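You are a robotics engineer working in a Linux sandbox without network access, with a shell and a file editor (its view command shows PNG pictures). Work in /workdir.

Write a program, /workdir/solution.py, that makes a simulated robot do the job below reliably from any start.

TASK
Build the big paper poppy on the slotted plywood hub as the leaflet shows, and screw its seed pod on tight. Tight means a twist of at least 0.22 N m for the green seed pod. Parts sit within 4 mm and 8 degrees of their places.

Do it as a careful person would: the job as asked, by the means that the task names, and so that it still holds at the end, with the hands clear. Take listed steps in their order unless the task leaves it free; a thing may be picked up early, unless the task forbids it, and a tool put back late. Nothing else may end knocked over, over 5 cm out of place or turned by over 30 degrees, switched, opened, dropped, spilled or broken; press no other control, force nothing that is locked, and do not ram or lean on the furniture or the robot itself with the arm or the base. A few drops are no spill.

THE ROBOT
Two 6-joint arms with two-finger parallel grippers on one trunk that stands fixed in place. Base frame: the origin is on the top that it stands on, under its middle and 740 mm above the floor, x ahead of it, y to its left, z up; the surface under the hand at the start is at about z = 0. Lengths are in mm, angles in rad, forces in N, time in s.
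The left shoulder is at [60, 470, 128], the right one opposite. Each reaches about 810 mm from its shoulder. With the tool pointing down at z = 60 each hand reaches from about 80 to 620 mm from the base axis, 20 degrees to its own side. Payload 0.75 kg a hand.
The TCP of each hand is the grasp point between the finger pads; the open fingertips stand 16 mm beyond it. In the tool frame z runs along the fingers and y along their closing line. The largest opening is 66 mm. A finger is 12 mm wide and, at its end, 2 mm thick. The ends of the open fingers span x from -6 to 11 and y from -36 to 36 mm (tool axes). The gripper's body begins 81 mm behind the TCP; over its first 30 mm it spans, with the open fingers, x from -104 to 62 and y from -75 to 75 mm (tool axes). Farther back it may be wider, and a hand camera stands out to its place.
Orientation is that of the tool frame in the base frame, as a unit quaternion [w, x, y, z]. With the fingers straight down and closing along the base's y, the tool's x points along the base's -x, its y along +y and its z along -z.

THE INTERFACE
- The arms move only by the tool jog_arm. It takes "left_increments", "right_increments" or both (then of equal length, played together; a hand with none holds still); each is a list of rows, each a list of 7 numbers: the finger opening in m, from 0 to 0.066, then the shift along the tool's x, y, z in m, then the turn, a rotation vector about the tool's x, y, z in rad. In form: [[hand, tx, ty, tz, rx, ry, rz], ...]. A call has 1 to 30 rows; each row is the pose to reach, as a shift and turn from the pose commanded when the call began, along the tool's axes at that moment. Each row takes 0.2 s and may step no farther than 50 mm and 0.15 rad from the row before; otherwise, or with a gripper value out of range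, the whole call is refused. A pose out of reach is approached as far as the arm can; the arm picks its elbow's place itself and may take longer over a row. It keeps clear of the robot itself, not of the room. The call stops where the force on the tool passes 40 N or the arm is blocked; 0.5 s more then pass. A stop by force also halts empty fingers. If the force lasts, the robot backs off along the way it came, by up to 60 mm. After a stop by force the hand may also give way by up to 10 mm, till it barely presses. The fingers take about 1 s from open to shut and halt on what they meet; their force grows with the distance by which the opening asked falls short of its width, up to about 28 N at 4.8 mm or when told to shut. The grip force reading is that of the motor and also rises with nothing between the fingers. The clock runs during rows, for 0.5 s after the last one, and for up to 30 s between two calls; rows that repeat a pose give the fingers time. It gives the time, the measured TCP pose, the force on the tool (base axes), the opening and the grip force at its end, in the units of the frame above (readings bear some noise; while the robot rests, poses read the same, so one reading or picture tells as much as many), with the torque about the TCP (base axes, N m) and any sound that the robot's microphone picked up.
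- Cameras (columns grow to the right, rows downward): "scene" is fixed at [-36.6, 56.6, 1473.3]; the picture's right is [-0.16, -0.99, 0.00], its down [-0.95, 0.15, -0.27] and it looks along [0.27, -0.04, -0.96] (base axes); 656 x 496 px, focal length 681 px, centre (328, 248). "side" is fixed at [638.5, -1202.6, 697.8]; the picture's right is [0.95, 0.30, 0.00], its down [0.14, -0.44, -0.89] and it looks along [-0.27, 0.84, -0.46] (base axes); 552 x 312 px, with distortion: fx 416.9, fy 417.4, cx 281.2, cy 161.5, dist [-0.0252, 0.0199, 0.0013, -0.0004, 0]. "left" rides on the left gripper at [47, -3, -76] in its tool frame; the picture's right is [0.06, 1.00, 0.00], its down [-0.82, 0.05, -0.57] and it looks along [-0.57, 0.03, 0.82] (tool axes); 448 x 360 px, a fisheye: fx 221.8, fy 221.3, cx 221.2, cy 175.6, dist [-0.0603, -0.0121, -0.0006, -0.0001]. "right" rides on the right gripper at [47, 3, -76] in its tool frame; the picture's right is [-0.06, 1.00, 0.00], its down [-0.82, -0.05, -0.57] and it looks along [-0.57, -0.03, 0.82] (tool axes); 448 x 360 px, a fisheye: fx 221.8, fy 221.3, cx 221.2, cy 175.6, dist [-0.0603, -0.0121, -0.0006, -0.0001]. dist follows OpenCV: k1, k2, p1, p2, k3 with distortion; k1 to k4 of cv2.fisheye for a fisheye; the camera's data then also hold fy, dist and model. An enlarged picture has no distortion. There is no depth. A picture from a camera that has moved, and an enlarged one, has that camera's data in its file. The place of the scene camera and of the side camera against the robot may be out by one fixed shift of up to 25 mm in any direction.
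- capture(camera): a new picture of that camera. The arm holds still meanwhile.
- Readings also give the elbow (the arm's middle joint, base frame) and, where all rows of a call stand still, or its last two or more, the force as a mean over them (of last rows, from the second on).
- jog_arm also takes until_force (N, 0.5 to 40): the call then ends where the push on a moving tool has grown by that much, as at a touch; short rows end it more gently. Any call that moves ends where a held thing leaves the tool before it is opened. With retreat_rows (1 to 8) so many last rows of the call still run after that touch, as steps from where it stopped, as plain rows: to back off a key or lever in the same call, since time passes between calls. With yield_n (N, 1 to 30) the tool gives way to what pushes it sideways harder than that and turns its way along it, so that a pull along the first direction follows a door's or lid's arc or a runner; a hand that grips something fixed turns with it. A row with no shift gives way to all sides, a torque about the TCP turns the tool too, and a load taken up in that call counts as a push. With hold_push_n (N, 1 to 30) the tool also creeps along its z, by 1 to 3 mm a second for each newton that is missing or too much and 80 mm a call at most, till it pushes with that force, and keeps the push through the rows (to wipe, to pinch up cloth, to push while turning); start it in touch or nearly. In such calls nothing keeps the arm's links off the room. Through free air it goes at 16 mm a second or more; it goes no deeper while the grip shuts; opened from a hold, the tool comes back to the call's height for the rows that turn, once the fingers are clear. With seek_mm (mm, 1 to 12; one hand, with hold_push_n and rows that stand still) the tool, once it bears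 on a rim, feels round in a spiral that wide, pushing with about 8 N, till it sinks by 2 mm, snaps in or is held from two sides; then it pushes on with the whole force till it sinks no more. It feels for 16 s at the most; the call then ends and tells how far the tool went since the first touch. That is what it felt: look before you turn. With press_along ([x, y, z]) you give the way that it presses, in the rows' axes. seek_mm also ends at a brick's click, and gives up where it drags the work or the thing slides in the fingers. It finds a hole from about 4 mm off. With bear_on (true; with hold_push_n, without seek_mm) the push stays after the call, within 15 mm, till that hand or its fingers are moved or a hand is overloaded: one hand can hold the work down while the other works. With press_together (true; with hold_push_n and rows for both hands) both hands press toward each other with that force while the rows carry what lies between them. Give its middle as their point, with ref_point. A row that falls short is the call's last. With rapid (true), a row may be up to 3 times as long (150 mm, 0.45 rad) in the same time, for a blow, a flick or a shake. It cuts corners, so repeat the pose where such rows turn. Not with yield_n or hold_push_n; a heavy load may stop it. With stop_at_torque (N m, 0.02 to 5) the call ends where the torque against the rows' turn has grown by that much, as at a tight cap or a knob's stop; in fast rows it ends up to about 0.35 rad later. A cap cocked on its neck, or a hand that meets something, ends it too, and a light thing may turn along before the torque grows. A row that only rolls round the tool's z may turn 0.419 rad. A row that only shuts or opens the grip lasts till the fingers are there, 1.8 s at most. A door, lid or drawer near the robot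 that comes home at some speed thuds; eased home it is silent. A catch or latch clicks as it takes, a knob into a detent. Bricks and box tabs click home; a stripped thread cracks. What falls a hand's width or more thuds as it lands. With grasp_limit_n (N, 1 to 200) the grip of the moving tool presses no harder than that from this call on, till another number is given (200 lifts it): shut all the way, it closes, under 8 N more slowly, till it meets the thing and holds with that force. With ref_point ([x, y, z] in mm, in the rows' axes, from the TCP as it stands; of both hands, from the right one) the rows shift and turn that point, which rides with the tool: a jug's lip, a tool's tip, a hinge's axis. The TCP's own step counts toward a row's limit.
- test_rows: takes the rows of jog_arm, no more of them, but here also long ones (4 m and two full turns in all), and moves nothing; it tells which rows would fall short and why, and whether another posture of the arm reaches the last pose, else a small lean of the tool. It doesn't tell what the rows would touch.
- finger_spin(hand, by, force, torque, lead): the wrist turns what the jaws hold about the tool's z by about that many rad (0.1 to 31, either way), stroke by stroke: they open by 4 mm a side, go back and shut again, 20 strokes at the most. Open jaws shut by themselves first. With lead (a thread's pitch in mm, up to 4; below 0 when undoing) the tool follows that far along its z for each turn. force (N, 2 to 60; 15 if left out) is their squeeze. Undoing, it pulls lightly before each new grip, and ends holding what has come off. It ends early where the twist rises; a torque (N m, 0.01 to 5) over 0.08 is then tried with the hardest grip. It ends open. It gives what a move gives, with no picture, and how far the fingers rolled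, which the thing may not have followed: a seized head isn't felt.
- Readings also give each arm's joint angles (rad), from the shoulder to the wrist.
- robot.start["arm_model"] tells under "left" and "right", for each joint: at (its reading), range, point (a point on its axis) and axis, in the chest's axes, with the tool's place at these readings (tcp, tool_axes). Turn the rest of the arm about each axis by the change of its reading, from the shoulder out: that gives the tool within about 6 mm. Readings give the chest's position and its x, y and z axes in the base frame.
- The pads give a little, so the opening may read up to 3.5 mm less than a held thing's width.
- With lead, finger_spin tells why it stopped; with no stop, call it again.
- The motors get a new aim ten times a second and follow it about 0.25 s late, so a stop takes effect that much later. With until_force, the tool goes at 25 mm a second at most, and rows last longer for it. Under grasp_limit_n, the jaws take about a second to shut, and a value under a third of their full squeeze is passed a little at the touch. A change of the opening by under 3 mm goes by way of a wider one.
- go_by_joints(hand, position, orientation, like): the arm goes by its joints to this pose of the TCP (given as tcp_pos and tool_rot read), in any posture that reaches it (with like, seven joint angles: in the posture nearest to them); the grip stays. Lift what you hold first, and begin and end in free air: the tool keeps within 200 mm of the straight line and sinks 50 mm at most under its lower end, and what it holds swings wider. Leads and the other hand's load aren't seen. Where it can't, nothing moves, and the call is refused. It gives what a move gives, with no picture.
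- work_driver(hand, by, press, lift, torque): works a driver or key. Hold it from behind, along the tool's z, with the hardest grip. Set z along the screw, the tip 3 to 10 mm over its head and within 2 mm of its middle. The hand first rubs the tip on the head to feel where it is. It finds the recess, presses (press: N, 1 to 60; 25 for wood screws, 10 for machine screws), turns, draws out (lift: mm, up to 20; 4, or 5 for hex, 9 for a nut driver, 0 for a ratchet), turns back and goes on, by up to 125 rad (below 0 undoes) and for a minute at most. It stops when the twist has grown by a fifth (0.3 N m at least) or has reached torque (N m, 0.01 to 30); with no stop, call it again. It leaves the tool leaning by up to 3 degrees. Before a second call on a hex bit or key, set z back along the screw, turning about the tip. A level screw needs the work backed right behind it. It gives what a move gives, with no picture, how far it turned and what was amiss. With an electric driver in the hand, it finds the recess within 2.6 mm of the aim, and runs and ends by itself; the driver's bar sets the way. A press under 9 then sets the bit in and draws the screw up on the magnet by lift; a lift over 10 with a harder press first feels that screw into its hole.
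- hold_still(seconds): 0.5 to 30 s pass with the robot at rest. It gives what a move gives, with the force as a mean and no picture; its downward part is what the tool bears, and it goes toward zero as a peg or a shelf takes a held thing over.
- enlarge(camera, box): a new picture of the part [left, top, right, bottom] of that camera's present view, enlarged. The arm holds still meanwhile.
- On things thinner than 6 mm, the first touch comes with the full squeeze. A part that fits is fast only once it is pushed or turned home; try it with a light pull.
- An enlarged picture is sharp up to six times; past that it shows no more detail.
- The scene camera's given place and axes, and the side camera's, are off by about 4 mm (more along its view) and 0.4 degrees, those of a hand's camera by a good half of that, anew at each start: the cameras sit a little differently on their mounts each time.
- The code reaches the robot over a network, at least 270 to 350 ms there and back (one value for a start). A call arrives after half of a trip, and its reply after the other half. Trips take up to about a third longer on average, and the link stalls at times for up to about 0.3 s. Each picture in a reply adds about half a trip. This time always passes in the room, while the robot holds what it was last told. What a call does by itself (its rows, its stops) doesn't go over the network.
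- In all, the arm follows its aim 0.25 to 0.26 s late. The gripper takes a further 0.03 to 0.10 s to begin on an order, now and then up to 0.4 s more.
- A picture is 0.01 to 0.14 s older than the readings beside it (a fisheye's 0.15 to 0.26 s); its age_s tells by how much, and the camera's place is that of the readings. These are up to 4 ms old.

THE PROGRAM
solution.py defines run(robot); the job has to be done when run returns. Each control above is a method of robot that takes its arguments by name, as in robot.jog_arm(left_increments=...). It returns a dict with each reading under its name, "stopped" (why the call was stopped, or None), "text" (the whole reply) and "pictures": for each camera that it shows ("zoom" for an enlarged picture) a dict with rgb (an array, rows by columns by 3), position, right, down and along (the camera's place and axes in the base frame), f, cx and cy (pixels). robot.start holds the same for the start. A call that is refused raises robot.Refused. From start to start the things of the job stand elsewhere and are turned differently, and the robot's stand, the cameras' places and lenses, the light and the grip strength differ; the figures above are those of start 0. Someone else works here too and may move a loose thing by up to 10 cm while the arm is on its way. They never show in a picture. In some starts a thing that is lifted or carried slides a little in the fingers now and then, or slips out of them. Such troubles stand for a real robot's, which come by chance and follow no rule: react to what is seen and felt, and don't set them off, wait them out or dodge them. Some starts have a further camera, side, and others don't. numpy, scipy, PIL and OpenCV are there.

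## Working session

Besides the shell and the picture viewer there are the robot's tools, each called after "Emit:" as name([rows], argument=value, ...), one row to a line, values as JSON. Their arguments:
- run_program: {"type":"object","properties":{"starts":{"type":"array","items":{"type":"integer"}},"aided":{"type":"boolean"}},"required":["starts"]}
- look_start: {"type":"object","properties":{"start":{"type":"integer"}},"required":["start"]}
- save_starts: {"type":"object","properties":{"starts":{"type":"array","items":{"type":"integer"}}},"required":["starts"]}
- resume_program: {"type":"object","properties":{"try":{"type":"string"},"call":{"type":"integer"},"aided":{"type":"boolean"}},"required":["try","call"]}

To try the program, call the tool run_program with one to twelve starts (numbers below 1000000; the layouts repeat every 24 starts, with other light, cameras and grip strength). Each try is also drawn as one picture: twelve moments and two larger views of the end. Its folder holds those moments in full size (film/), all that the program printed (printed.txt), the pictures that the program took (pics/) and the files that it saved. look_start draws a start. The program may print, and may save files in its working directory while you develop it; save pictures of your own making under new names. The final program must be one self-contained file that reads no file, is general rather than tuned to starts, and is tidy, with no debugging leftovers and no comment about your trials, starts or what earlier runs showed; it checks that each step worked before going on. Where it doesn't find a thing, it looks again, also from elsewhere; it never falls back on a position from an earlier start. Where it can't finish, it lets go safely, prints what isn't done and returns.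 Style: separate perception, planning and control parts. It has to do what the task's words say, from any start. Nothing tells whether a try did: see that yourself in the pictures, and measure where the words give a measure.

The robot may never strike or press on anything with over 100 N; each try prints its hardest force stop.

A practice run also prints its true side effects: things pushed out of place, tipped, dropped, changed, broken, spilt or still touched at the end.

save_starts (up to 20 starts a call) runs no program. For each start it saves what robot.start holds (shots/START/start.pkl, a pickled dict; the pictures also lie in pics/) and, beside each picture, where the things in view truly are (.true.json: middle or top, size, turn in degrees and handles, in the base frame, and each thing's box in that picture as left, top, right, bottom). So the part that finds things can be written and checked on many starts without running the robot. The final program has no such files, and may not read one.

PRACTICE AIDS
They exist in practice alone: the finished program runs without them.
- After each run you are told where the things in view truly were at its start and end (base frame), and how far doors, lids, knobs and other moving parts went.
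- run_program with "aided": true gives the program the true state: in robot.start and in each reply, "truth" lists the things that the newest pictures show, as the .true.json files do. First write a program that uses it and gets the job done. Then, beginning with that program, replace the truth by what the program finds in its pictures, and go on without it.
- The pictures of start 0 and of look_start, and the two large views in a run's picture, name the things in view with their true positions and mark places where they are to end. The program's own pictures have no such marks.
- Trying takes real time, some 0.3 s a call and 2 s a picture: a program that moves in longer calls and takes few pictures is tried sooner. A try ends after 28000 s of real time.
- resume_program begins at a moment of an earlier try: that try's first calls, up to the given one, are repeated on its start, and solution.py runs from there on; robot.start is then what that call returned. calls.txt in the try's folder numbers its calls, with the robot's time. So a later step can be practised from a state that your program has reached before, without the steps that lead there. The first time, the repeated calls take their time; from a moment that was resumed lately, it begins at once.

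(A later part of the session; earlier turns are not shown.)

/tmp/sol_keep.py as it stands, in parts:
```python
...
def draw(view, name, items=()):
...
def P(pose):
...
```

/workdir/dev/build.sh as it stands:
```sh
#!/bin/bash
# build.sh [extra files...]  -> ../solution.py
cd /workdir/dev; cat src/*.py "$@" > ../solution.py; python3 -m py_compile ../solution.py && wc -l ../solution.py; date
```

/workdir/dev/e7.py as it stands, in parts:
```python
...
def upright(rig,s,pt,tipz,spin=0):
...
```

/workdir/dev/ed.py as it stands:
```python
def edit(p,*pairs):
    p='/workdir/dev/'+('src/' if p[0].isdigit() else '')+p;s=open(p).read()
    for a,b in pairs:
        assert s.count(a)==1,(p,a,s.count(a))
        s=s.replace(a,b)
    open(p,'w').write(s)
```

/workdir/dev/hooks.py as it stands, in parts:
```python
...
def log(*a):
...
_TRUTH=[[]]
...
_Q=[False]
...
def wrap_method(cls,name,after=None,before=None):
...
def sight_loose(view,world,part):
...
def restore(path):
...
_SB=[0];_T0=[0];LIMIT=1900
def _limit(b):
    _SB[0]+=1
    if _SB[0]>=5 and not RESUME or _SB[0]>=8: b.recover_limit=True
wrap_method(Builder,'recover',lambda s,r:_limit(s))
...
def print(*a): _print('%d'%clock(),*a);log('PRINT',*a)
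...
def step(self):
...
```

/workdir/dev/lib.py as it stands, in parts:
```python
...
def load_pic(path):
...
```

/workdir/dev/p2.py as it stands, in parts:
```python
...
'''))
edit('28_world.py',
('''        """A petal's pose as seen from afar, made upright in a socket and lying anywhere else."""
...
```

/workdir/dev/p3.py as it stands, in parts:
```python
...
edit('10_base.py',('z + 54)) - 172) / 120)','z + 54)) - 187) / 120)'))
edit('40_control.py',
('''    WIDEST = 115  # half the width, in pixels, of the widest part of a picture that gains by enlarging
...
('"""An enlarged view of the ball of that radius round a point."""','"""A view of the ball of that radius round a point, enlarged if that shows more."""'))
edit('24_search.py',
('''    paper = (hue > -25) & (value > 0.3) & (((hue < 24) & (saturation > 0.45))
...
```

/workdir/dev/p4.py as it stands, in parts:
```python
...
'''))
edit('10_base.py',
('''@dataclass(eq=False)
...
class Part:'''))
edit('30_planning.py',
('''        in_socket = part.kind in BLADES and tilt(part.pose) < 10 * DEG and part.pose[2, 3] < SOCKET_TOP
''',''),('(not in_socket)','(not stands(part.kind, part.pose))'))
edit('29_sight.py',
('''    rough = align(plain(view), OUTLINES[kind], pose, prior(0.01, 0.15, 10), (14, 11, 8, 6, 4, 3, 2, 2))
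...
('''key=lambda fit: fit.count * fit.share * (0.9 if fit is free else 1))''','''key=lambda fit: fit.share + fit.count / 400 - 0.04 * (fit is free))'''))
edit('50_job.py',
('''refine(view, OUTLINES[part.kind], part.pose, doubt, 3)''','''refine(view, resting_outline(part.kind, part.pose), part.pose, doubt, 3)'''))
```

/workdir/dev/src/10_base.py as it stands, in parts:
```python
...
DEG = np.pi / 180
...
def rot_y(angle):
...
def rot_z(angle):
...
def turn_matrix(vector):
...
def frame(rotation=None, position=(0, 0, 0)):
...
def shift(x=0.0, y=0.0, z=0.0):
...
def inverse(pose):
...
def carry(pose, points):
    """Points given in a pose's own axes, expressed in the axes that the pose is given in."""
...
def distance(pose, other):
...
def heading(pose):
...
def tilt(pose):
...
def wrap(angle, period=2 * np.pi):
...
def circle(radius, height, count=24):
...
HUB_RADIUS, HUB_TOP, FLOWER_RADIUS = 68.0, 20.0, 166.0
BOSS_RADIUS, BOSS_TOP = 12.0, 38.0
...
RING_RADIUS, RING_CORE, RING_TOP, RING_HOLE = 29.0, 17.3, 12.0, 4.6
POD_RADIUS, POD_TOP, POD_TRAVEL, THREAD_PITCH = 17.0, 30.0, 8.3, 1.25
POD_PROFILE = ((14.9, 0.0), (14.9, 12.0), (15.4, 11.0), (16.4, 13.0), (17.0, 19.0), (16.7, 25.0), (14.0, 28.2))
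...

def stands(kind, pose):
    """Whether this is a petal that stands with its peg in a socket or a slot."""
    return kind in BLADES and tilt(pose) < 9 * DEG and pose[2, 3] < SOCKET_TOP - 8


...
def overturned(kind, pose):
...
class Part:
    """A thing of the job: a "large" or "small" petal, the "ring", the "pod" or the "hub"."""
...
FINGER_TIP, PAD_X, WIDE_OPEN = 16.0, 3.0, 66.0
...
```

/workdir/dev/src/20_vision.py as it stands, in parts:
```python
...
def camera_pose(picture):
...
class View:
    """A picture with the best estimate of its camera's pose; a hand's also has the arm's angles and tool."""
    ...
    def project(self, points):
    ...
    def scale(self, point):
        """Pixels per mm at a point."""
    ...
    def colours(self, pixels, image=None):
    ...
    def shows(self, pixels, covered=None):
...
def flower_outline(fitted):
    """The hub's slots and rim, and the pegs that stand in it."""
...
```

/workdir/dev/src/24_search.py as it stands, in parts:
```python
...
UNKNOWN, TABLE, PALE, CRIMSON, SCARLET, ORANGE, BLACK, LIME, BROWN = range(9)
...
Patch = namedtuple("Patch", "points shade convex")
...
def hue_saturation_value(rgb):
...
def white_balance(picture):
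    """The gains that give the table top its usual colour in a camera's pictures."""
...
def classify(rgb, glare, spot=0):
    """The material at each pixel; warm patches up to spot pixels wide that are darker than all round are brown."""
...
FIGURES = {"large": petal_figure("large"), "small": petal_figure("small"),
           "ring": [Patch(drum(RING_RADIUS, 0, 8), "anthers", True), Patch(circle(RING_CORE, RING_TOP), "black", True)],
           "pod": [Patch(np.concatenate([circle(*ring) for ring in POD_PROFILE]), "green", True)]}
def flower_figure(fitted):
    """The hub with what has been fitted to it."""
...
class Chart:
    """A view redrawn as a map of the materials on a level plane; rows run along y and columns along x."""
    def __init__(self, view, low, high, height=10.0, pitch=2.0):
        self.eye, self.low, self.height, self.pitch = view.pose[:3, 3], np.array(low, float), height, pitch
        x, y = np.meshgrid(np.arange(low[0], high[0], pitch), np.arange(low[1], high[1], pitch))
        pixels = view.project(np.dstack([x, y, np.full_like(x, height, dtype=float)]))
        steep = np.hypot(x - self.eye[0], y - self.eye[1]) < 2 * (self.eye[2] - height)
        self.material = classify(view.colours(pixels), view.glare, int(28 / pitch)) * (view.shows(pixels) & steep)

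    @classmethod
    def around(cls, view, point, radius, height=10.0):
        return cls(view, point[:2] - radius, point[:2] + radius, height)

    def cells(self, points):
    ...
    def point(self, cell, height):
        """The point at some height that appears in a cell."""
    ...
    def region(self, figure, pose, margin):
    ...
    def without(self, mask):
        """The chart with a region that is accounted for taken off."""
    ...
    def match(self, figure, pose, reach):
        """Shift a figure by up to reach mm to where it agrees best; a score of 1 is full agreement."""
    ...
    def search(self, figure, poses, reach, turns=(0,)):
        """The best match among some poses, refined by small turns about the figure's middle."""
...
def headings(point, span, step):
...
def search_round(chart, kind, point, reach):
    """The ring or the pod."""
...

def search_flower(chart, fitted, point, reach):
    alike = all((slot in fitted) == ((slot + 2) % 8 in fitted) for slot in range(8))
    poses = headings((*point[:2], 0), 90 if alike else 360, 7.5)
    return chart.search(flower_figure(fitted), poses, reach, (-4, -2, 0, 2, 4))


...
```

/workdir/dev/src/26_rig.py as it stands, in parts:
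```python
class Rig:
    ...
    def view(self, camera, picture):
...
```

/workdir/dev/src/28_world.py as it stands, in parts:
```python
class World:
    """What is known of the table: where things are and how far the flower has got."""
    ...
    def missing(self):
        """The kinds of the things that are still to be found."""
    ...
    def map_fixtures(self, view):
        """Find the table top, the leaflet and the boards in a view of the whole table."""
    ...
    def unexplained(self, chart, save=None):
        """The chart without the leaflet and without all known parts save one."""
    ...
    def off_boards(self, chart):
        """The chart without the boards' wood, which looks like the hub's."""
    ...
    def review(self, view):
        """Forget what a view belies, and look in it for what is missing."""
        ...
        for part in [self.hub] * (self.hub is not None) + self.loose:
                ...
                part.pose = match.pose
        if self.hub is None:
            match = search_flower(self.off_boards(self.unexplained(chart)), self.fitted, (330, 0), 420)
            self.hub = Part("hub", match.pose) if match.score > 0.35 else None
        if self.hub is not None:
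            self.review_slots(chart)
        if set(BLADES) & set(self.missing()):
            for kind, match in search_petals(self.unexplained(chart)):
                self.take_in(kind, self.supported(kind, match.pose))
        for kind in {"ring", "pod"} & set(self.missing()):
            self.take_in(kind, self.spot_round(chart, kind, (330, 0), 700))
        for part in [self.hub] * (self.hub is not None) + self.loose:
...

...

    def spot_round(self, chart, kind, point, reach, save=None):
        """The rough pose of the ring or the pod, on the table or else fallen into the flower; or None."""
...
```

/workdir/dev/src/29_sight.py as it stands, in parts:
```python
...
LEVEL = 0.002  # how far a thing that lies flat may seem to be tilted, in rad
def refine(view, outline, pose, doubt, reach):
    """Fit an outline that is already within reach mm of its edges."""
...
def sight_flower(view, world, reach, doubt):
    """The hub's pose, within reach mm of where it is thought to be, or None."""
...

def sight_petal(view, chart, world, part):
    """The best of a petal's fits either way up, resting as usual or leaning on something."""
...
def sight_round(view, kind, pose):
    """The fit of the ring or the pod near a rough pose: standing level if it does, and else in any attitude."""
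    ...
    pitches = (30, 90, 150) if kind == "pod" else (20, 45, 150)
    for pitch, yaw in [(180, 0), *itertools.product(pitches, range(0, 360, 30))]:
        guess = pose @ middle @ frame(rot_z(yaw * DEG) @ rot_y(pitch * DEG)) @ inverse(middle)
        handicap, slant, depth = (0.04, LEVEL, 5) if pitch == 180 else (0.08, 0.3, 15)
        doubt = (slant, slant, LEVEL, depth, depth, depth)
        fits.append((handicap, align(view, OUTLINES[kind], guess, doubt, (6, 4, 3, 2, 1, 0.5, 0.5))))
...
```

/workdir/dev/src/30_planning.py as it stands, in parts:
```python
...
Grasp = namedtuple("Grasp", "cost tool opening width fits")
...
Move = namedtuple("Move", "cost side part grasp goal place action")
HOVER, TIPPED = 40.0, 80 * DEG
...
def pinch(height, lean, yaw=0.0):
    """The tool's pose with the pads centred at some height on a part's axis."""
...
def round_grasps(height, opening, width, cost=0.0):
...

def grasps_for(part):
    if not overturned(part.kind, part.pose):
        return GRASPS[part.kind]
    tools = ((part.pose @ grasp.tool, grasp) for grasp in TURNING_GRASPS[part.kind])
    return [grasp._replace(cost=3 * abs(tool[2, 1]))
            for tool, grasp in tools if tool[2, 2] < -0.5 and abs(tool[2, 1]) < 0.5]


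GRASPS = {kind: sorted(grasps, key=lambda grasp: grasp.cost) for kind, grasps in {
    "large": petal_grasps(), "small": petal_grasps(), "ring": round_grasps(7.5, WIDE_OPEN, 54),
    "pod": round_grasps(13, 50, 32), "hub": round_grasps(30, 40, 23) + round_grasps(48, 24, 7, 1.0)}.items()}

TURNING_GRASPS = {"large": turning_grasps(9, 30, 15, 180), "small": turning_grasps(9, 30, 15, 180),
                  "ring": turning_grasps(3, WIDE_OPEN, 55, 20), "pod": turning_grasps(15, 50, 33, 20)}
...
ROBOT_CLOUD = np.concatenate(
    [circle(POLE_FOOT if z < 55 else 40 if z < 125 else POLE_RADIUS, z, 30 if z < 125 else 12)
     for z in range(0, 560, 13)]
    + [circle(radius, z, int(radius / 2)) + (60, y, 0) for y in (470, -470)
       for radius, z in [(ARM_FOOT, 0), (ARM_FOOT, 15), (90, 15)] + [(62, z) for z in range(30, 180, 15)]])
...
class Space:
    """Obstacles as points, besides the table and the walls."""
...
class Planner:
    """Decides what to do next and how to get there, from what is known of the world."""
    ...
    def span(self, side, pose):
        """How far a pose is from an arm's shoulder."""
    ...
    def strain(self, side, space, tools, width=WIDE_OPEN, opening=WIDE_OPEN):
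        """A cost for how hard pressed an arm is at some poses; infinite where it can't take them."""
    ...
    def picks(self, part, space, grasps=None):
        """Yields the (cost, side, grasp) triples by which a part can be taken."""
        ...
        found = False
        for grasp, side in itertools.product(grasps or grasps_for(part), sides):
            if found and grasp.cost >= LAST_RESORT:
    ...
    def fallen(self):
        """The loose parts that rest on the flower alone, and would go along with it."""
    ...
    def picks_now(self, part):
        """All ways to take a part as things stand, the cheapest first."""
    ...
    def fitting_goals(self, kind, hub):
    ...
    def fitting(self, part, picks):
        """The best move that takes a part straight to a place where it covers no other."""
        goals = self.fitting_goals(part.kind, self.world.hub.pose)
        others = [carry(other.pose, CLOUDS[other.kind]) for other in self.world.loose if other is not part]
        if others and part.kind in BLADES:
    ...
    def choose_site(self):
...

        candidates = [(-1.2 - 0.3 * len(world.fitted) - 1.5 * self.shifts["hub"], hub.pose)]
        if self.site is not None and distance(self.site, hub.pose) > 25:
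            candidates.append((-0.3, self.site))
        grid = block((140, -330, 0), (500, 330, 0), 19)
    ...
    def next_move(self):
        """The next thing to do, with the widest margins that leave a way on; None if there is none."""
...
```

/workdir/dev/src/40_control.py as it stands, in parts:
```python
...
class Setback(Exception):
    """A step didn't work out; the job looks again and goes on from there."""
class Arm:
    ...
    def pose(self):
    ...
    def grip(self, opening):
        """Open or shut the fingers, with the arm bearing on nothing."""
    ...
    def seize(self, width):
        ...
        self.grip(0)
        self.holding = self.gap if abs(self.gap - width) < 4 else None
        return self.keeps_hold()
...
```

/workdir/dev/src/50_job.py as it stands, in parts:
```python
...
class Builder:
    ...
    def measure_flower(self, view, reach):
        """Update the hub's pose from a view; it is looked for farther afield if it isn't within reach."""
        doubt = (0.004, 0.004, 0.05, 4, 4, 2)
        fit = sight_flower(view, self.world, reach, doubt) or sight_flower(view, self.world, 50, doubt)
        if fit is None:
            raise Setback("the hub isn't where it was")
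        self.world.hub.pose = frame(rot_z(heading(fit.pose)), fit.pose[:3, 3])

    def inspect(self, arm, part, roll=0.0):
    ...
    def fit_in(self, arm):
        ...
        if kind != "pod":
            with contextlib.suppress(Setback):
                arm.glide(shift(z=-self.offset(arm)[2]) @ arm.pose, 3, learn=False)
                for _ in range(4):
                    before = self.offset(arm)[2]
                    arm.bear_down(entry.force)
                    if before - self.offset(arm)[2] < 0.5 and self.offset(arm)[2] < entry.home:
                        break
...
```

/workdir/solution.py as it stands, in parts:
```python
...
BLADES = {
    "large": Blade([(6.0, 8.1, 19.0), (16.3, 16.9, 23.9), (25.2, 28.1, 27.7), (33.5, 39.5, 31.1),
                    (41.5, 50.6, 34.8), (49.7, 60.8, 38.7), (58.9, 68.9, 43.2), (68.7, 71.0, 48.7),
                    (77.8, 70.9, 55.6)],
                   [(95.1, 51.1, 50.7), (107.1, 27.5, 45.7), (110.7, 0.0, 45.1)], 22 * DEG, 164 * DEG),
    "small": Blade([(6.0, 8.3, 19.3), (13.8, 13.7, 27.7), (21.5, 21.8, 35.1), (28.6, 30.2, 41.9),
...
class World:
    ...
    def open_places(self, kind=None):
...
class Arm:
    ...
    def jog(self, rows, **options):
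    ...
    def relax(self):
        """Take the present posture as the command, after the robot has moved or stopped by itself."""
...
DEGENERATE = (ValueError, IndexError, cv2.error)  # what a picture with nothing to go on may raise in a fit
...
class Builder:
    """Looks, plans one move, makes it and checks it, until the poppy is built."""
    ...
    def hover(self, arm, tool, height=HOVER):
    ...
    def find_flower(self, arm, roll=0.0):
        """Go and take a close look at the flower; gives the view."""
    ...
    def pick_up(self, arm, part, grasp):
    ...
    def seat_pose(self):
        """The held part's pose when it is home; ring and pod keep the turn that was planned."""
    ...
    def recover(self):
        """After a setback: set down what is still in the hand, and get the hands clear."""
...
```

View /workdir/v/a.png

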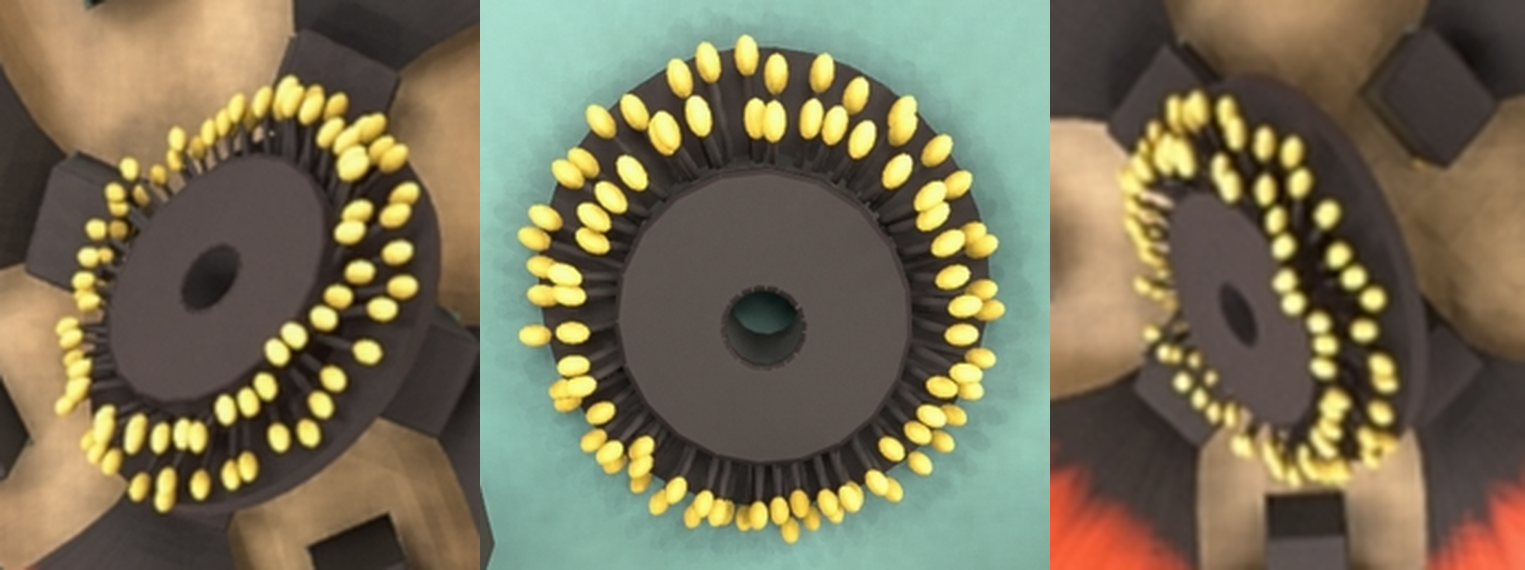

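```bash
cd /workdir/dev; cat > t_ring.py <<'EOF'
from lib import *
R='/workdir/runs/046_start141/pics/'
def view_of(name,cam):
    g=white_balance(load_pic(R+'000_%s.png'%cam));p=load_pic(R+name+'.png');return View(p,camera_pose(p),g)
sv=view_of('455_scene','scene');w=World();w.map_fixtures(sv);w.fitted=set(range(8));w.review(sv)
print(w.missing(),P(w.hub.pose),[(p.kind,P(p.pose)) for p in w.loose])
w.review(view_of('456_zoom','scene'));print(w.missing(),[(p.kind,P(p.pose)) for p in w.loose])
ring=[p for p in w.loose if p.kind=='ring'][0]
def aligned(name,cam):
    v=view_of(name,cam)
    f=sight_flower(v,w,60,(0.1,0.1,0.1,10,10,15))
    if f: v.pose=w.hub.pose@frame(rot_z(np.pi/2*round(wrap(heading(f.pose)-heading(w.hub.pose))/(np.pi/2))))@inverse(f.pose)@v.pose
    return v,f
if __name__=='__main__':
  for name,cam in (('459_zoom','left'),('461_left','left'),('463_zoom','left'),('524_zoom','right'),('527_zoom','right'),('594_zoom','right'),('668_zoom','right')):
    v,f=aligned(name,cam)
    chart=Chart.around(v,ring.pose[:3,3],230)
    m=chart.match(FIGURES['ring'],shift(z=BOSS_TOP)@w.hub.pose,FLOWER_RADIUS-30)
    fit=sight_round(v,'ring',m.pose)
    print(name,f and round(f.share,2),'match %.2f'%m.score,P(m.pose),'fit %.2f'%fit.share,P(fit.pose))
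    draw(v,'/workdir/v/r'+name[:3],[(ring_outline,m.pose,(0,255,255)),(ring_outline,fit.pose,(255,0,255))])
EOF
python3 t_ring.py
```

```text
['ring'] [268.0 8.0 0.0 | yaw -37.5 tilt 0.0] [('pod', '[49.6 106.2 0.0 | yaw 0.0 tilt 0.0]')]
[] [('pod', '[49.6 106.2 0.0 | yaw 0.0 tilt 0.0]'), ('ring', '[262.1 8.0 38.0 | yaw -37.5 tilt 0.0]')]
459_zoom 0.68 match 0.44 [264.5 8.0 38.0 | yaw -37.5 tilt 0.0] fit 0.75 [266.7 8.4 52.3 | yaw 140.8 tilt 54.4]
461_left 0.74 match 0.43 [264.4 11.6 38.0 | yaw -37.5 tilt 0.0] fit 0.73 [267.2 9.4 53.3 | yaw 111.0 tilt 59.9]
463_zoom 0.75 match 0.45 [266.3 8.0 38.0 | yaw -37.5 tilt 0.0] fit 0.41 [258.7 8.3 38.3 | yaw -7.0 tilt 72.1]
524_zoom 0.72 match 0.43 [269.7 9.7 38.0 | yaw -37.5 tilt 0.0] fit 0.44 [265.0 10.7 40.5 | yaw -77.3 tilt 55.6]
527_zoom None match 0.48 [321.0 8.0 38.0 | yaw -37.5 tilt 0.0] fit 0.29 [309.0 6.3 62.9 | yaw 82.0 tilt 135.7]
594_zoom 0.78 match 0.46 [271.5 14.9 38.0 | yaw -37.5 tilt 0.0] fit 0.40 [281.2 20.5 -1.0 | yaw -128.6 tilt 38.0]
668_zoom 0.76 match 0.44 [268.0 11.4 38.0 | yaw -37.5 tilt 0.0] fit 0.38 [267.1 5.5 36.7 | yaw -6.1 tilt 36.2]
```

```bash
cd /workdir/dev; cat > t_anth.py <<'EOF'
from t_ring import *
data=[]
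v=view_of('439_zoom','right');c=Chart.around(v,np.array([130,-150,0.]),300)
m=search_round(c,'ring',(130,-150),280);f=refine(v,ring_outline,m.pose,(.1,.1,LEVEL,8,8,15),6);print(f.share,P(f.pose));data.append((v,f.pose))
v,_=aligned('459_zoom','left');f=sight_round(v,'ring',shift(264.5,8,38)@frame(rot_z(-37.5*DEG)));print(f.share);data.append((v,f.pose))
pts=[]
for v,p in data:
    h,s,val=hue_saturation_value(v.rgb);y=(h>42)&(h<64)&(s>.35)&(val>.55)
    u=np.argwhere(y)[:,::-1].astype(float);u=u[np.linalg.norm(u-v.project(p[:3,3]),axis=1)<42*v.scale(p[:3,3])];pts.append(u)
    print(len(u)/v.scale(p[:3,3])**2,'mm2',np.percentile(h[y],[5,50,95]),np.percentile(s[y],[5,50,95]),np.percentile(val[y],[5,50,95]))
def res(x):
    A=np.r_[circle(x[0],x[1],400),circle(x[2],x[3],400)]
    return np.concatenate([cKDTree(v.project(carry(p,A))).query(u)[0]/v.scale(p[:3,3]) for (v,p),u in zip(data,pts)])
r=least_squares(res,[21,17,26,14],diff_step=.01);print(r.x,np.sqrt((r.fun**2).mean()))
EOF
python3 t_anth.py; grep -h "sight_flower" ../runs/045_*/log.txt | grep -o "sh[0-9.]*" | tr -d sh | python3 -c "
import sys,numpy as np;a=np.array([float(x) for x in sys.stdin]);print(len(a),np.percentile(a,[1,5,25,50,75,95]))"; grep -h "gap " ../runs/04[0-5]_*/log.txt | awk '$3>3&&$3<11.5{print $3}' | sort -n | tr '\n' ' '
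```

```text
['ring'] [268.0 8.0 0.0 | yaw -37.5 tilt 0.0] [('pod', '[49.6 106.2 0.0 | yaw 0.0 tilt 0.0]')]
[] [('pod', '[49.6 106.2 0.0 | yaw 0.0 tilt 0.0]'), ('ring', '[262.1 8.0 38.0 | yaw -37.5 tilt 0.0]')]
0.7884615384615384 [150.6 -209.6 -1.2 | yaw -0.0 tilt 0.3]
0.7441860465116279
664.0466991167126 mm2 [45.19 52.76 60.39] [0.37 0.52 0.66] [0.59 0.77 0.8 ]
615.5259212909525 mm2 [44.23 52.16 59.46] [0.37 0.48 0.64] [0.58 0.77 0.84]
[23.19 12.82 27.69  9.31] 1.2960568450830277
803 [0.3306 0.84   0.9    0.95   0.98   1.    ]
6.80 
```

```bash
cd /workdir/dev; cat > /tmp/e.py <<'EOF'
from ed import edit
edit('10_base.py',
("""POD_RADIUS, POD_TOP, POD_TRAVEL""","""ANTHERS = np.r_[circle(23.2, 12.8), circle(27.7, 9.3)]
POD_RADIUS, POD_TOP, POD_TRAVEL"""),
("""def stands(kind, pose):""","""def is_propped(hub):
    \"\"\"Whether a hub at this pose rests on something other than the table.\"\"\"
    return tilt(hub) > 2.5 * DEG or hub[2, 3] > 6


def stands(kind, pose):"""),
)
edit('24_search.py',
("""        self.material = classify(view.colours(pixels), view.glare, int(28 / pitch)) * (view.shows(pixels) & steep)
""","""        self.rgb = view.colours(pixels)
        self.material = classify(self.rgb, view.glare, int(28 / pitch)) * (view.shows(pixels) & steep)
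"""),
("""    def around(cls, view, point, radius, height=10.0):
        return cls(view, point[:2] - radius, point[:2] + radius, height)
""","""    def around(cls, view, point, radius, height=10.0, pitch=2.0):
        return cls(view, point[:2] - radius, point[:2] + radius, height, pitch)
"""),
("""def search_flower(""","""def anther_cells(chart):
    \"\"\"The cells of the largest cluster of yellow specks on black, or None if that is too small for the ring's.\"\"\"
    def grown(mask, by):
        return cv2.dilate(mask.astype(np.uint8), np.ones((2 * round(by / chart.pitch) + 1,) * 2))
    hue, saturation, value = hue_saturation_value(chart.rgb)
    yellow = (hue > 43) & (hue < 63) & (saturation > 0.35) & (value > 0.5) & (chart.material != UNKNOWN)
    yellow &= grown(chart.material == BLACK, 4) > 0
    labels = cv2.connectedComponents(grown(yellow, 7))[1]
    cells = np.argwhere(yellow & (labels == np.bincount(labels[yellow], minlength=1).argmax()))[:, ::-1]
    return cells if len(cells) * chart.pitch ** 2 > 120 else None


def search_anthers(chart):
    \"\"\"Poses at which the ring's anthers would spread as those on a chart do, the likeliest first.\"\"\"
    def spread(cells):
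        sizes, axes = np.linalg.eigh(np.cov(cells.T))
        return axes * np.sqrt(np.abs(sizes)) @ axes.T

    def misfit(pose):
        return np.linalg.norm(spread(chart.cells(carry(pose, ANTHERS))) - seen)
    cells = anther_cells(chart)
    if cells is None:
        return []
    seen, centred = spread(cells), shift(*-ANTHERS.mean(0))
    choices = [[frame(rot_z(yaw * DEG) @ rot_y(pitch * DEG), chart.point(cells.mean(0), height)) @ centred
                for pitch in range(10, 101, 10) for height in range(15, 90, 10)] for yaw in range(0, 360, 15)]
    return sorted((min(poses, key=misfit) for poses in choices), key=misfit)


def search_flower("""),
)
edit('28_world.py',
("""            match = search_flower(self.off_boards(self.unexplained(chart)), self.fitted, (330, 0), 420)
            self.hub = Part("hub", match.pose) if match.score > 0.35 else None
""","""            self.hub = self.spot_hub(self.unexplained(chart))
"""),
("""    def spot_round(self""","""    def spot_hub(self, chart):
        \"\"\"The hub with its rough pose, on the table or else on a board; or None.\"\"\"
        for ground, least in ((self.off_boards(chart), 0.35), (chart, 0.62)):
            match = search_flower(ground, self.fitted, (330, 0), 420)
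            if match.score > least:
                return Part("hub", match.pose)
        return None

    def spot_round(self"""),
("""        if self.hub is not None:
            match = chart.match(FIGURES[kind], shift(z=BOSS_TOP) @ self.hub.pose, FLOWER_RADIUS - 30)
        return match.pose if match.score > 0.5 else None
""","""        if self.hub is None:
            return None
        if kind == "ring":
            flower = chart.region([Patch(circle(FLOWER_RADIUS, BOSS_TOP), "table", True)], self.hub.pose, 5)
            cells = anther_cells(chart.without(~flower))
            if cells is not None:
                return shift(*chart.point(cells.mean(0), BOSS_TOP + RING_TOP)[:2], BOSS_TOP)
        match = chart.match(FIGURES[kind], shift(z=BOSS_TOP) @ self.hub.pose, FLOWER_RADIUS - 30)
        return match.pose if match.score > 0.5 else None
"""),
)
edit('29_sight.py',
("""def sight_petal(""","""def sight_propped(view, world):
    \"\"\"The hub's best fit near where it is thought to be, raised or tilted as it is when it rests on something.\"\"\"
    chart = world.unexplained(Chart.around(view, world.hub.pose[:3, 3], 240, HUB_TOP), world.hub)
    poses = [world.hub.pose @ turn for turn in headings((0, 0, 0), 24, 6)]
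    rough = chart.search(flower_figure(world.fitted), poses, 50).pose
    top, outline = carry(rough, (0, 0, HUB_TOP)), flower_outline(world.fitted)
    cell, turns = chart.cells(top[None])[0], [np.zeros(3), *circle(9 * DEG, 0, 6)]
    guesses = [frame(turn_matrix(turn) @ rot_z(heading(rough)), chart.point(cell, HUB_TOP + rise)) @ shift(z=-HUB_TOP)
               for turn in turns for rise in (10, 22)]
    return max((refine(view, outline, guess, (0.15, 0.15, 0.1, 8, 8, 10), 6) for guess in guesses),
               key=lambda fit: fit.share)


def sight_petal("""),
("""    for pitch, yaw in [(180, 0), *itertools.product(pitches, range(0, 360, 30))]:
        guess = pose @ middle @ frame(rot_z(yaw * DEG) @ rot_y(pitch * DEG)) @ inverse(middle)
        handicap, slant, depth = (0.04, LEVEL, 5) if pitch == 180 else (0.08, 0.3, 15)
""","""    guesses = [pose @ middle @ frame(rot_z(yaw * DEG) @ rot_y(pitch * DEG)) @ inverse(middle)
               for pitch, yaw in [(180, 0), *itertools.product(pitches, range(0, 360, 30))]]
    if kind == "ring":
        guesses += search_anthers(Chart.around(view, pose[:3, 3], 60, pose[2, 3] + RING_TOP, 0.7))[:12]
    for guess in guesses:
        handicap, slant, depth = (0.04, LEVEL, 5) if guess is guesses[0] else (0.08, 0.3, 15)
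"""),
)
EOF
PYTHONPATH=.:$PYTHONPATH python3 /tmp/e.py; cat > t_ring2.py <<'EOF'
from t_ring import *
import time
for name,cam in (('459_zoom','left'),('461_left','left'),('463_zoom','left'),('524_zoom','right'),('527_zoom','right'),('594_zoom','right'),('597_zoom','right'),('668_zoom','right'),('671_zoom','right')):
    v,f=aligned(name,cam);t=time.time()
    chart=Chart.around(v,ring.pose[:3,3],230);p=w.spot_round(chart,'ring',ring.pose[:3,3],130,ring)
    g=search_anthers(Chart.around(v,p[:3,3],60,50,.7));fit=sight_round(v,'ring',p)
    print(name,f and round(f.share,2),P(p),'g',g and P(g[0]),'fit %.2f'%fit.share,P(fit.pose),'n',fit.pose[:3,2],'%.1fs'%(time.time()-t))
    draw(v,'/workdir/v/r'+name[:3],[(ring_outline,fit.pose,(255,0,255))])
EOF
python3 t_ring2.py
```

```text
['ring'] [268.0 8.0 0.0 | yaw -37.5 tilt 0.0] [('pod', '[49.6 106.2 0.0 | yaw 0.0 tilt 0.0]')]
[] [('pod', '[49.6 106.2 0.0 | yaw 0.0 tilt 0.0]'), ('ring', '[261.5 6.3 38.0 | yaw 0.0 tilt 0.0]')]
459_zoom 0.68 [264.9 10.4 38.0 | yaw 0.0 tilt 0.0] g [256.7 9.6 46.5 | yaw 0.0 tilt 40.0] fit 0.75 [266.7 8.4 52.5 | yaw 131.9 tilt 54.4] n [-0.77  0.27  0.58] 0.8s
461_left 0.74 [261.1 2.6 38.0 | yaw 0.0 tilt 0.0] g [259.4 12.4 15.4 | yaw -30.0 tilt 30.0] fit 0.47 [257.6 9.9 53.4 | yaw 147.7 tilt 19.6] n [-0.19  0.28  0.94] 0.8s
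463_zoom 0.75 [260.9 6.9 38.0 | yaw 0.0 tilt 0.0] g [272.3 9.1 69.5 | yaw 165.0 tilt 60.0] fit 0.63 [266.2 8.3 51.6 | yaw 148.7 tilt 56.3] n [-0.78  0.29  0.55] 0.7s
524_zoom 0.72 [264.3 10.7 38.0 | yaw 0.0 tilt 0.0] g [255.4 15.8 47.9 | yaw -30.0 tilt 50.0] fit 0.69 [266.8 8.6 55.8 | yaw 148.7 tilt 57.9] n [-0.81  0.24  0.53] 0.7s
527_zoom None [259.6 1.5 38.0 | yaw 0.0 tilt 0.0] g [253.8 12.2 61.2 | yaw -45.0 tilt 70.0] fit 0.36 [259.5 13.2 59.8 | yaw -73.3 tilt 63.4] n [ 0.12 -0.89  0.45] 0.8s
594_zoom 0.78 [263.8 14.4 38.0 | yaw 0.0 tilt 0.0] g [254.5 18.8 61.2 | yaw -45.0 tilt 70.0] fit 0.65 [266.5 9.5 52.9 | yaw 149.9 tilt 58.9] n [-0.7   0.49  0.52] 0.8s
597_zoom None [256.9 -5.9 38.0 | yaw 0.0 tilt 0.0] g [248.8 -0.5 6.5 | yaw 45.0 tilt 40.0] fit 0.34 [249.2 20.0 -4.0 | yaw -106.5 tilt 73.5] n [ 0.08 -0.96  0.28] 0.8s
668_zoom 0.76 [263.4 14.1 38.0 | yaw 0.0 tilt 0.0] g [253.1 17.7 61.2 | yaw -30.0 tilt 70.0] fit 0.70 [266.4 9.9 52.5 | yaw -176.3 tilt 59.4] n [-0.8   0.33  0.51] 0.8s
671_zoom None [262.7 5.4 38.0 | yaw 0.0 tilt 0.0] g [274.5 -5.5 65.0 | yaw 150.0 tilt 90.0] fit 0.65 [273.9 1.9 54.0 | yaw -178.6 tilt 57.6] n [-0.75  0.39  0.54] 0.8s
```

```bash
cd /workdir/dev; cat > /tmp/e.py <<'EOF'
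from ed import edit
edit('30_planning.py',
("""def grasps_for(part):
    if not overturned(part.kind, part.pose):
        return GRASPS[part.kind]
    tools = ((part.pose @ grasp.tool, grasp) for grasp in TURNING_GRASPS[part.kind])
    return [grasp._replace(cost=3 * abs(tool[2, 1]))
            for tool, grasp in tools if tool[2, 2] < -0.5 and abs(tool[2, 1]) < 0.5]
""","""def grasps_for(part, fitted):
    \"\"\"The grasps that suit a part as it lies; the closing line has to be about level on one that is far from upright.\"\"\"
    def from_above(grasps, slope):
        tools = ((part.pose @ grasp.tool, grasp) for grasp in grasps)
        return [(tool, grasp) for tool, grasp in tools if tool[2, 2] < -0.5 and abs(tool[2, 1]) < slope]
    if overturned(part.kind, part.pose):
        return [grasp._replace(cost=3 * abs(tool[2, 1])) for tool, grasp in from_above(TURNING_GRASPS[part.kind], 0.5)]
    if part.kind == "ring" and tilt(part.pose) > 15 * DEG:
        return [grasp._replace(cost=grasp.cost + 5 * abs(tool[2, 1]) + 8 * (1 + tool[2, 2]))
                for tool, grasp in from_above(LEANING_RING_GRASPS, 0.15)]
    return STUD_END_GRASPS if part.kind == "hub" and "ring" in fitted else GRASPS[part.kind]
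"""),
("""TURNING_GRASPS = {""","""STUD_END_GRASPS = round_grasps(55, 24, 7, 1.0)
LEANING_RING_GRASPS = [Grasp((lean / 45) ** 2, pinch(6 + abs(lean) / 25, lean * DEG, yaw * DEG), WIDE_OPEN, 54, lean < 25)
                       for lean in range(-50, 51, 10) for yaw in range(0, 360, 10)]
TURNING_GRASPS = {"""),
("""grasps or grasps_for(part), sides):""","""grasps or grasps_for(part, self.world.fitted), sides):"""),
("""        goals = self.fitting_goals(part.kind, self.world.hub.pose)
        others""","""        goals = [] if is_propped(self.world.hub.pose) else self.fitting_goals(part.kind, self.world.hub.pose)
        others"""),
("""        candidates = [(-1.2 - 0.3 * len(world.fitted) - 1.5 * self.shifts["hub"], hub.pose)]
        if self.site is not None and distance(self.site, hub.pose) > 25:
""","""        candidates = [(-1.2 - 0.3 * len(world.fitted) - 1.5 * self.shifts["hub"], hub.pose)] * (not is_propped(hub.pose))
        if self.site is not None and distance(self.site, hub.pose) > 25 and not is_propped(self.site):
"""),
)
edit('40_control.py',
("""abs(self.gap - width) < 4 else None""","""abs(self.gap - width) < min(4, width / 4) else None"""),
)
edit('50_job.py',
("""        \"\"\"Update the hub's pose from a view; it is looked for farther afield if it isn't within reach.\"\"\"
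""","""        \"\"\"Update the hub's pose from a view; if it isn't within reach, it is sought farther off and off the table.\"\"\"
"""),
("""        if fit is None:
            raise Setback("the hub isn't where it was")
        self.world.hub.pose = frame(rot_z(heading(fit.pose)), fit.pose[:3, 3])
""","""        if fit is None or fit.share < 0.8:
            free = sight_propped(view, self.world)
            fit = free if free.count > 40 and free.share > 0.1 + (fit.share if fit else 0.6) else fit
        if fit is None:
            raise Setback("the hub isn't where it was")
        self.world.hub.pose = fit.pose if is_propped(fit.pose) else frame(rot_z(heading(fit.pose)), fit.pose[:3, 3])
"""),
("""            with contextlib.suppress(Setback):
                if arm.opening == 0:
                    arm.grip(min(arm.gap + 16, WIDE_OPEN))
                if arm.pose[2, 3] < 120:
                    arm.rise(HOVER, 8)
""","""            low = arm.pose[2, 3] < 120
            with contextlib.suppress(Setback):
                if low or arm.opening == 0:
                    arm.grip(min(arm.gap + 16, WIDE_OPEN))
            with contextlib.suppress(Setback):
                if low:
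                    arm.rise(HOVER, 8)
"""),
)
EOF
PYTHONPATH=.:$PYTHONPATH python3 /tmp/e.py; awk 'length>120{print FILENAME": "FNR}' src/*.py; grep -n "grasps_for" src/*.py hooks.py; sed -n '218,232p' src/10_base.py
cat > t_plan.py <<'EOF'
from t_ring import *
import time
b,st=restore(sorted(glob.glob('/workdir/runs/045_start95/state*.pkl'))[-1]);rig=b.rig
def show(m): return 'None' if m is None else '%s %s %s ->%s %s cost %.1f toollean %.0f rel %.0f'%(m.action,m.side,m.part.kind,m.place,P(m.goal),m.cost,180-tilt(m.part.pose@m.grasp.tool)/DEG,180-tilt(m.grasp.tool)/DEG)
v,_=aligned('459_zoom','left');ring.pose=sight_loose(v,w,ring).pose;pl=Planner(rig,w)
t=time.time();print(P(ring.pose),len(pl.fallen()),len(pl.picks_now(ring)),show(pl.next_move()),time.time()-t)
# flower on the board
w.hub=None;w.loose=[];w.review(view_of('742_scene','scene'));print(w.missing(),P(w.hub.pose),w.fitted,[(p.kind,P(p.pose)) for p in w.loose])
for n in ('745_zoom','737_zoom','690_zoom'):
    v=view_of(n,'right');t=time.time();f=sight_propped(v,w);l=sight_flower(v,w,50,(0.004, 0.004, 0.05, 4, 4, 2));print(n,'%.2f'%f.share,f.count,P(f.pose),l and l.share,time.time()-t)
    draw(v,'/workdir/v/h'+n[:3],[(flower_outline(w.fitted),f.pose,(255,0,255))])
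    if n=='745_zoom': hp=f.pose
w.hub.pose=hp;t=time.time();print(show(pl.next_move()),time.time()-t)
EOF
python3 t_plan.py
```

```text
src/30_planning.py: 74
src/30_planning.py: 91
src/30_planning.py: 538
src/30_planning.py:73:def grasps_for(part, fitted):
src/30_planning.py:294:        for grasp, side in itertools.product(grasps or grasps_for(part, self.world.fitted), sides):
    """Whether this is a petal that stands with its peg in a socket or a slot."""
    return kind in BLADES and tilt(pose) < 9 * DEG and pose[2, 3] < SOCKET_TOP - 8


def rest_pitch(kind):
    return BLADES[kind].rest_pitch if kind in BLADES else 0.0


def askew(kind, pose):
    """The angle by which a part is tipped from the way up in which it usually lies."""
    return tilt(pose @ frame(rot_y(-rest_pitch(kind))))


def overturned(kind, pose):
    return askew(kind, pose) > 70 * DEG
['ring'] [268.0 8.0 0.0 | yaw -37.5 tilt 0.0] [('pod', '[49.6 106.2 0.0 | yaw 0.0 tilt 0.0]')]
[] [('pod', '[49.6 106.2 0.0 | yaw 0.0 tilt 0.0]'), ('ring', '[261.5 6.3 38.0 | yaw 0.0 tilt 0.0]')]
[266.7 8.4 52.5 | yaw 131.9 tilt 54.4] 1 32 fit left ring ->ring [268.0 8.0 38.0 | yaw -157.5 tilt 0.0] cost 1.6 toollean 24 rel 30 0.19910001754760742
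[] [320.0 -216.0 0.0 | yaw 22.5 tilt 0.0] {0, 1, 2, 3, 4, 5, 6, 7} [('ring', '[516.3 -314.5 0.0 | yaw 0.0 tilt 0.0]'), ('pod', '[49.6 108.2 0.0 | yaw 0.0 tilt 0.0]')]
745_zoom 0.87 252 [305.1 -207.1 21.8 | yaw 18.8 tilt 11.4] None 3.302741050720215
737_zoom 0.87 238 [305.2 -207.2 21.9 | yaw 18.7 tilt 11.0] None 3.7196574211120605
690_zoom 0.56 163 [308.6 -204.6 21.3 | yaw 18.4 tilt 9.6] None 3.6305551528930664
shift right hub ->None [268.0 8.0 0.0 | yaw -37.5 tilt 0.0] cost 1.0 toollean 11 rel 0 0.660271406173706
```

```bash
cd /workdir/dev; cat > /tmp/e.py <<'EOF'
from ed import edit
edit('30_planning.py',
("""    \"\"\"The grasps that suit a part as it lies; the closing line has to be about level on one that is far from upright.\"\"\"
""","""    \"\"\"The grasps that suit a part as it lies; one that is far from upright needs a closing line near level.\"\"\"
"""),
("""LEANING_RING_GRASPS = [Grasp((lean / 45) ** 2, pinch(6 + abs(lean) / 25, lean * DEG, yaw * DEG), WIDE_OPEN, 54, lean < 25)
                       for lean""","""LEANING_RING_GRASPS = [Grasp((lean / 45) ** 2, pinch(6 + abs(lean) / 25, lean * DEG, yaw * DEG), WIDE_OPEN, 54,
                             -30 <= lean <= 20) for lean"""),
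("""        candidates = [(-1.2 - 0.3 * len(world.fitted) - 1.5 * self.shifts["hub"], hub.pose)] * (not is_propped(hub.pose))
""","""        staying = -1.2 - 0.3 * len(world.fitted) - 1.5 * self.shifts["hub"]
        candidates = [] if is_propped(hub.pose) else [(staying, hub.pose)]
"""),
)
EOF
PYTHONPATH=.:$PYTHONPATH python3 /tmp/e.py; awk 'length>120{print FILENAME": "FNR}' src/*.py
cat > drops2.py <<'EOF'

# ---- dev only: let go of ring / pod over the stud, and of the hub over a board or petal
LIMIT=3000
_RS=[None];_TODO=Counter()
def _rs(b):
    if _RS[0] is None:
        rs=_RS[0]=np.random.RandomState(int(abs(b.robot.start['left_tcp_pos'][0]*1000+b.robot.start['right_tcp_pos'][1]*77))%99991)
        _TODO.update(ring=3,pod=2,hub=int(rs.rand()<0.75),flower=int(rs.rand()<0.3));log('TODO',dict(_TODO))
    return _RS[0]
def _drop(b,arm,key):
    _TODO[key]-=1;_SB[0]=0;b.recover_limit=False
    rows=arm.rows([arm.command]*3);rows[:,0]=min(arm.gap+16,66)/1000;pose=arm.pose@b.grip
    arm.jog(rows);arm.holding=None;arm.rise(12,6) if 0 else 0
    arm.jog(arm.rows([arm.command]));log('DROPPED',key,'at',P(pose),'rel',carry(inverse(b.world.hub.pose),pose[:3,3]));arm.relax()
    arm.holding=99.
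    raise Setback('dropped on purpose')
_fit_in=Builder.fit_in
def fit_in(self,arm):
    rs=_rs(self);kind=self.move.part.kind
    if _TODO[kind]>0:
        r=rs.uniform(3,16) if kind=='ring' else rs.uniform(5,70);a=rs.uniform(0,6.28)
        self.hover(arm,shift(r*np.cos(a),r*np.sin(a))@self.seat_pose()@inverse(self.grip),rs.uniform(36,55)+(r>25)*25)
        _drop(self,arm,kind)
    _fit_in(self,arm)
Builder.fit_in=fit_in
def _hub_drop(self,arm,key):
    rs=_rs(self);w=self.world;rel=frame(w.hub.pose[:3,:3])@inverse(self.grip)
    upright=[p.pose[:3,3] for p in w.loose if stands(p.kind,p.pose)]
    for _ in range(300):
        lying=[p for p in w.loose if p.kind in BLADES and not stands(p.kind,p.pose)]
        if key=='hub' and lying and rs.rand()<0.2:
            p=lying[rs.randint(len(lying))];spot=carry(p.pose,BLADES[p.kind].middle/2)*(1,1,0)+(0,0,25)
        else:
            bd=w.boards[rs.randint(len(w.boards))];spot=carry(bd.pose,np.r_[rs.uniform(-1.25,1.25,2)*bd.half,0])
        tool=shift(*spot+(0,0,45))@rel
        if all(np.linalg.norm((u-spot)[:2])>140 for u in upright) and np.isfinite(self.planner.strain(arm.side,Space(ROBOT_CLOUD),[tool],23,40)) and 300<self.planner.span(arm.side,tool)<560 and spot[0]<520:
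            self.hover(arm,tool,rs.uniform(0,15));_drop(self,arm,key)
    _TODO[key]=0
_put_down=Builder.put_down
def put_down(self,arm):
    _rs(self)
    if self.move.part.kind=='hub' and not self.world.fitted and _TODO['hub']>0: _hub_drop(self,arm,'hub')
    _put_down(self,arm)
Builder.put_down=put_down
_make_move=Builder.make_move
def make_move(self):
    _rs(self)
    if len(self.world.fitted)==8 and _TODO['flower']>0:
        hub=self.world.hub;picks=self.planner.picks_now(hub);_TODO['flower']=0
        if picks:
            c,side,g=picks[0];arm=self.arms[side];self.find_flower(arm);self.move=Move(c,side,hub,g,hub.pose,None,'shift')
            self.pick_up(arm,hub,g);_hub_drop(self,arm,'flower');_put_down(self,arm);self.move=None;return
    _make_move(self)
Builder.make_move=make_move
def _stage(b):
    n=len(b.world.fitted)
    if getattr(b,'last_n',0)!=n: _SB[0]=0;b.recover_limit=False
    b.last_n=n
    if not b.world.open_places(): raise RuntimeError('dev limit')
wrap_method(Builder,'step',None,_stage)
def work(self):
    while True:
        try: self.step()
        except (Setback,self.robot.Refused,*DEGENERATE) as setback: print(f"Setback: {setback}.");self.recover()
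Builder.work=work
_mf=Builder.measure_flower
def measure_flower(self,view,reach):
    try: _mf(self,view,reach)
    finally:
        if is_propped(self.world.hub.pose): log('  PROPPED',P(self.world.hub.pose),[ (t['centre'],t.get('tilt')) for t in _TRUTH[0] if 'hub' in t['name']])
Builder.measure_flower=measure_flower
_sp=sight_propped
def sight_propped(view,world):
    _Q[0]=True
    try: f=_sp(view,world)
    finally: _Q[0]=False
    _K[0]+=1;draw(view,'f%03d_propped'%_K[0],[(flower_outline(world.fitted),f.pose,(255,0,255))]);log('    f%03d_propped'%_K[0],f,P(f.pose));return f
EOF
sed -i 's/_SB\[0\]>=5 and not RESUME or _SB\[0\]>=8/_SB[0]>=7 and not RESUME or _SB[0]>=8/' hooks.py; cp ../solution.py final_046.py; ./build.sh dbg.py hooks.py drops2.py; python3 t_plan.py | tail -1
```

```text
3071 ../solution.py
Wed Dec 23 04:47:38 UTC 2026
shift right hub ->None [268.0 8.0 0.0 | yaw -37.5 tilt 0.0] cost 1.0 toollean 11 rel 0 0.6277449131011963
```

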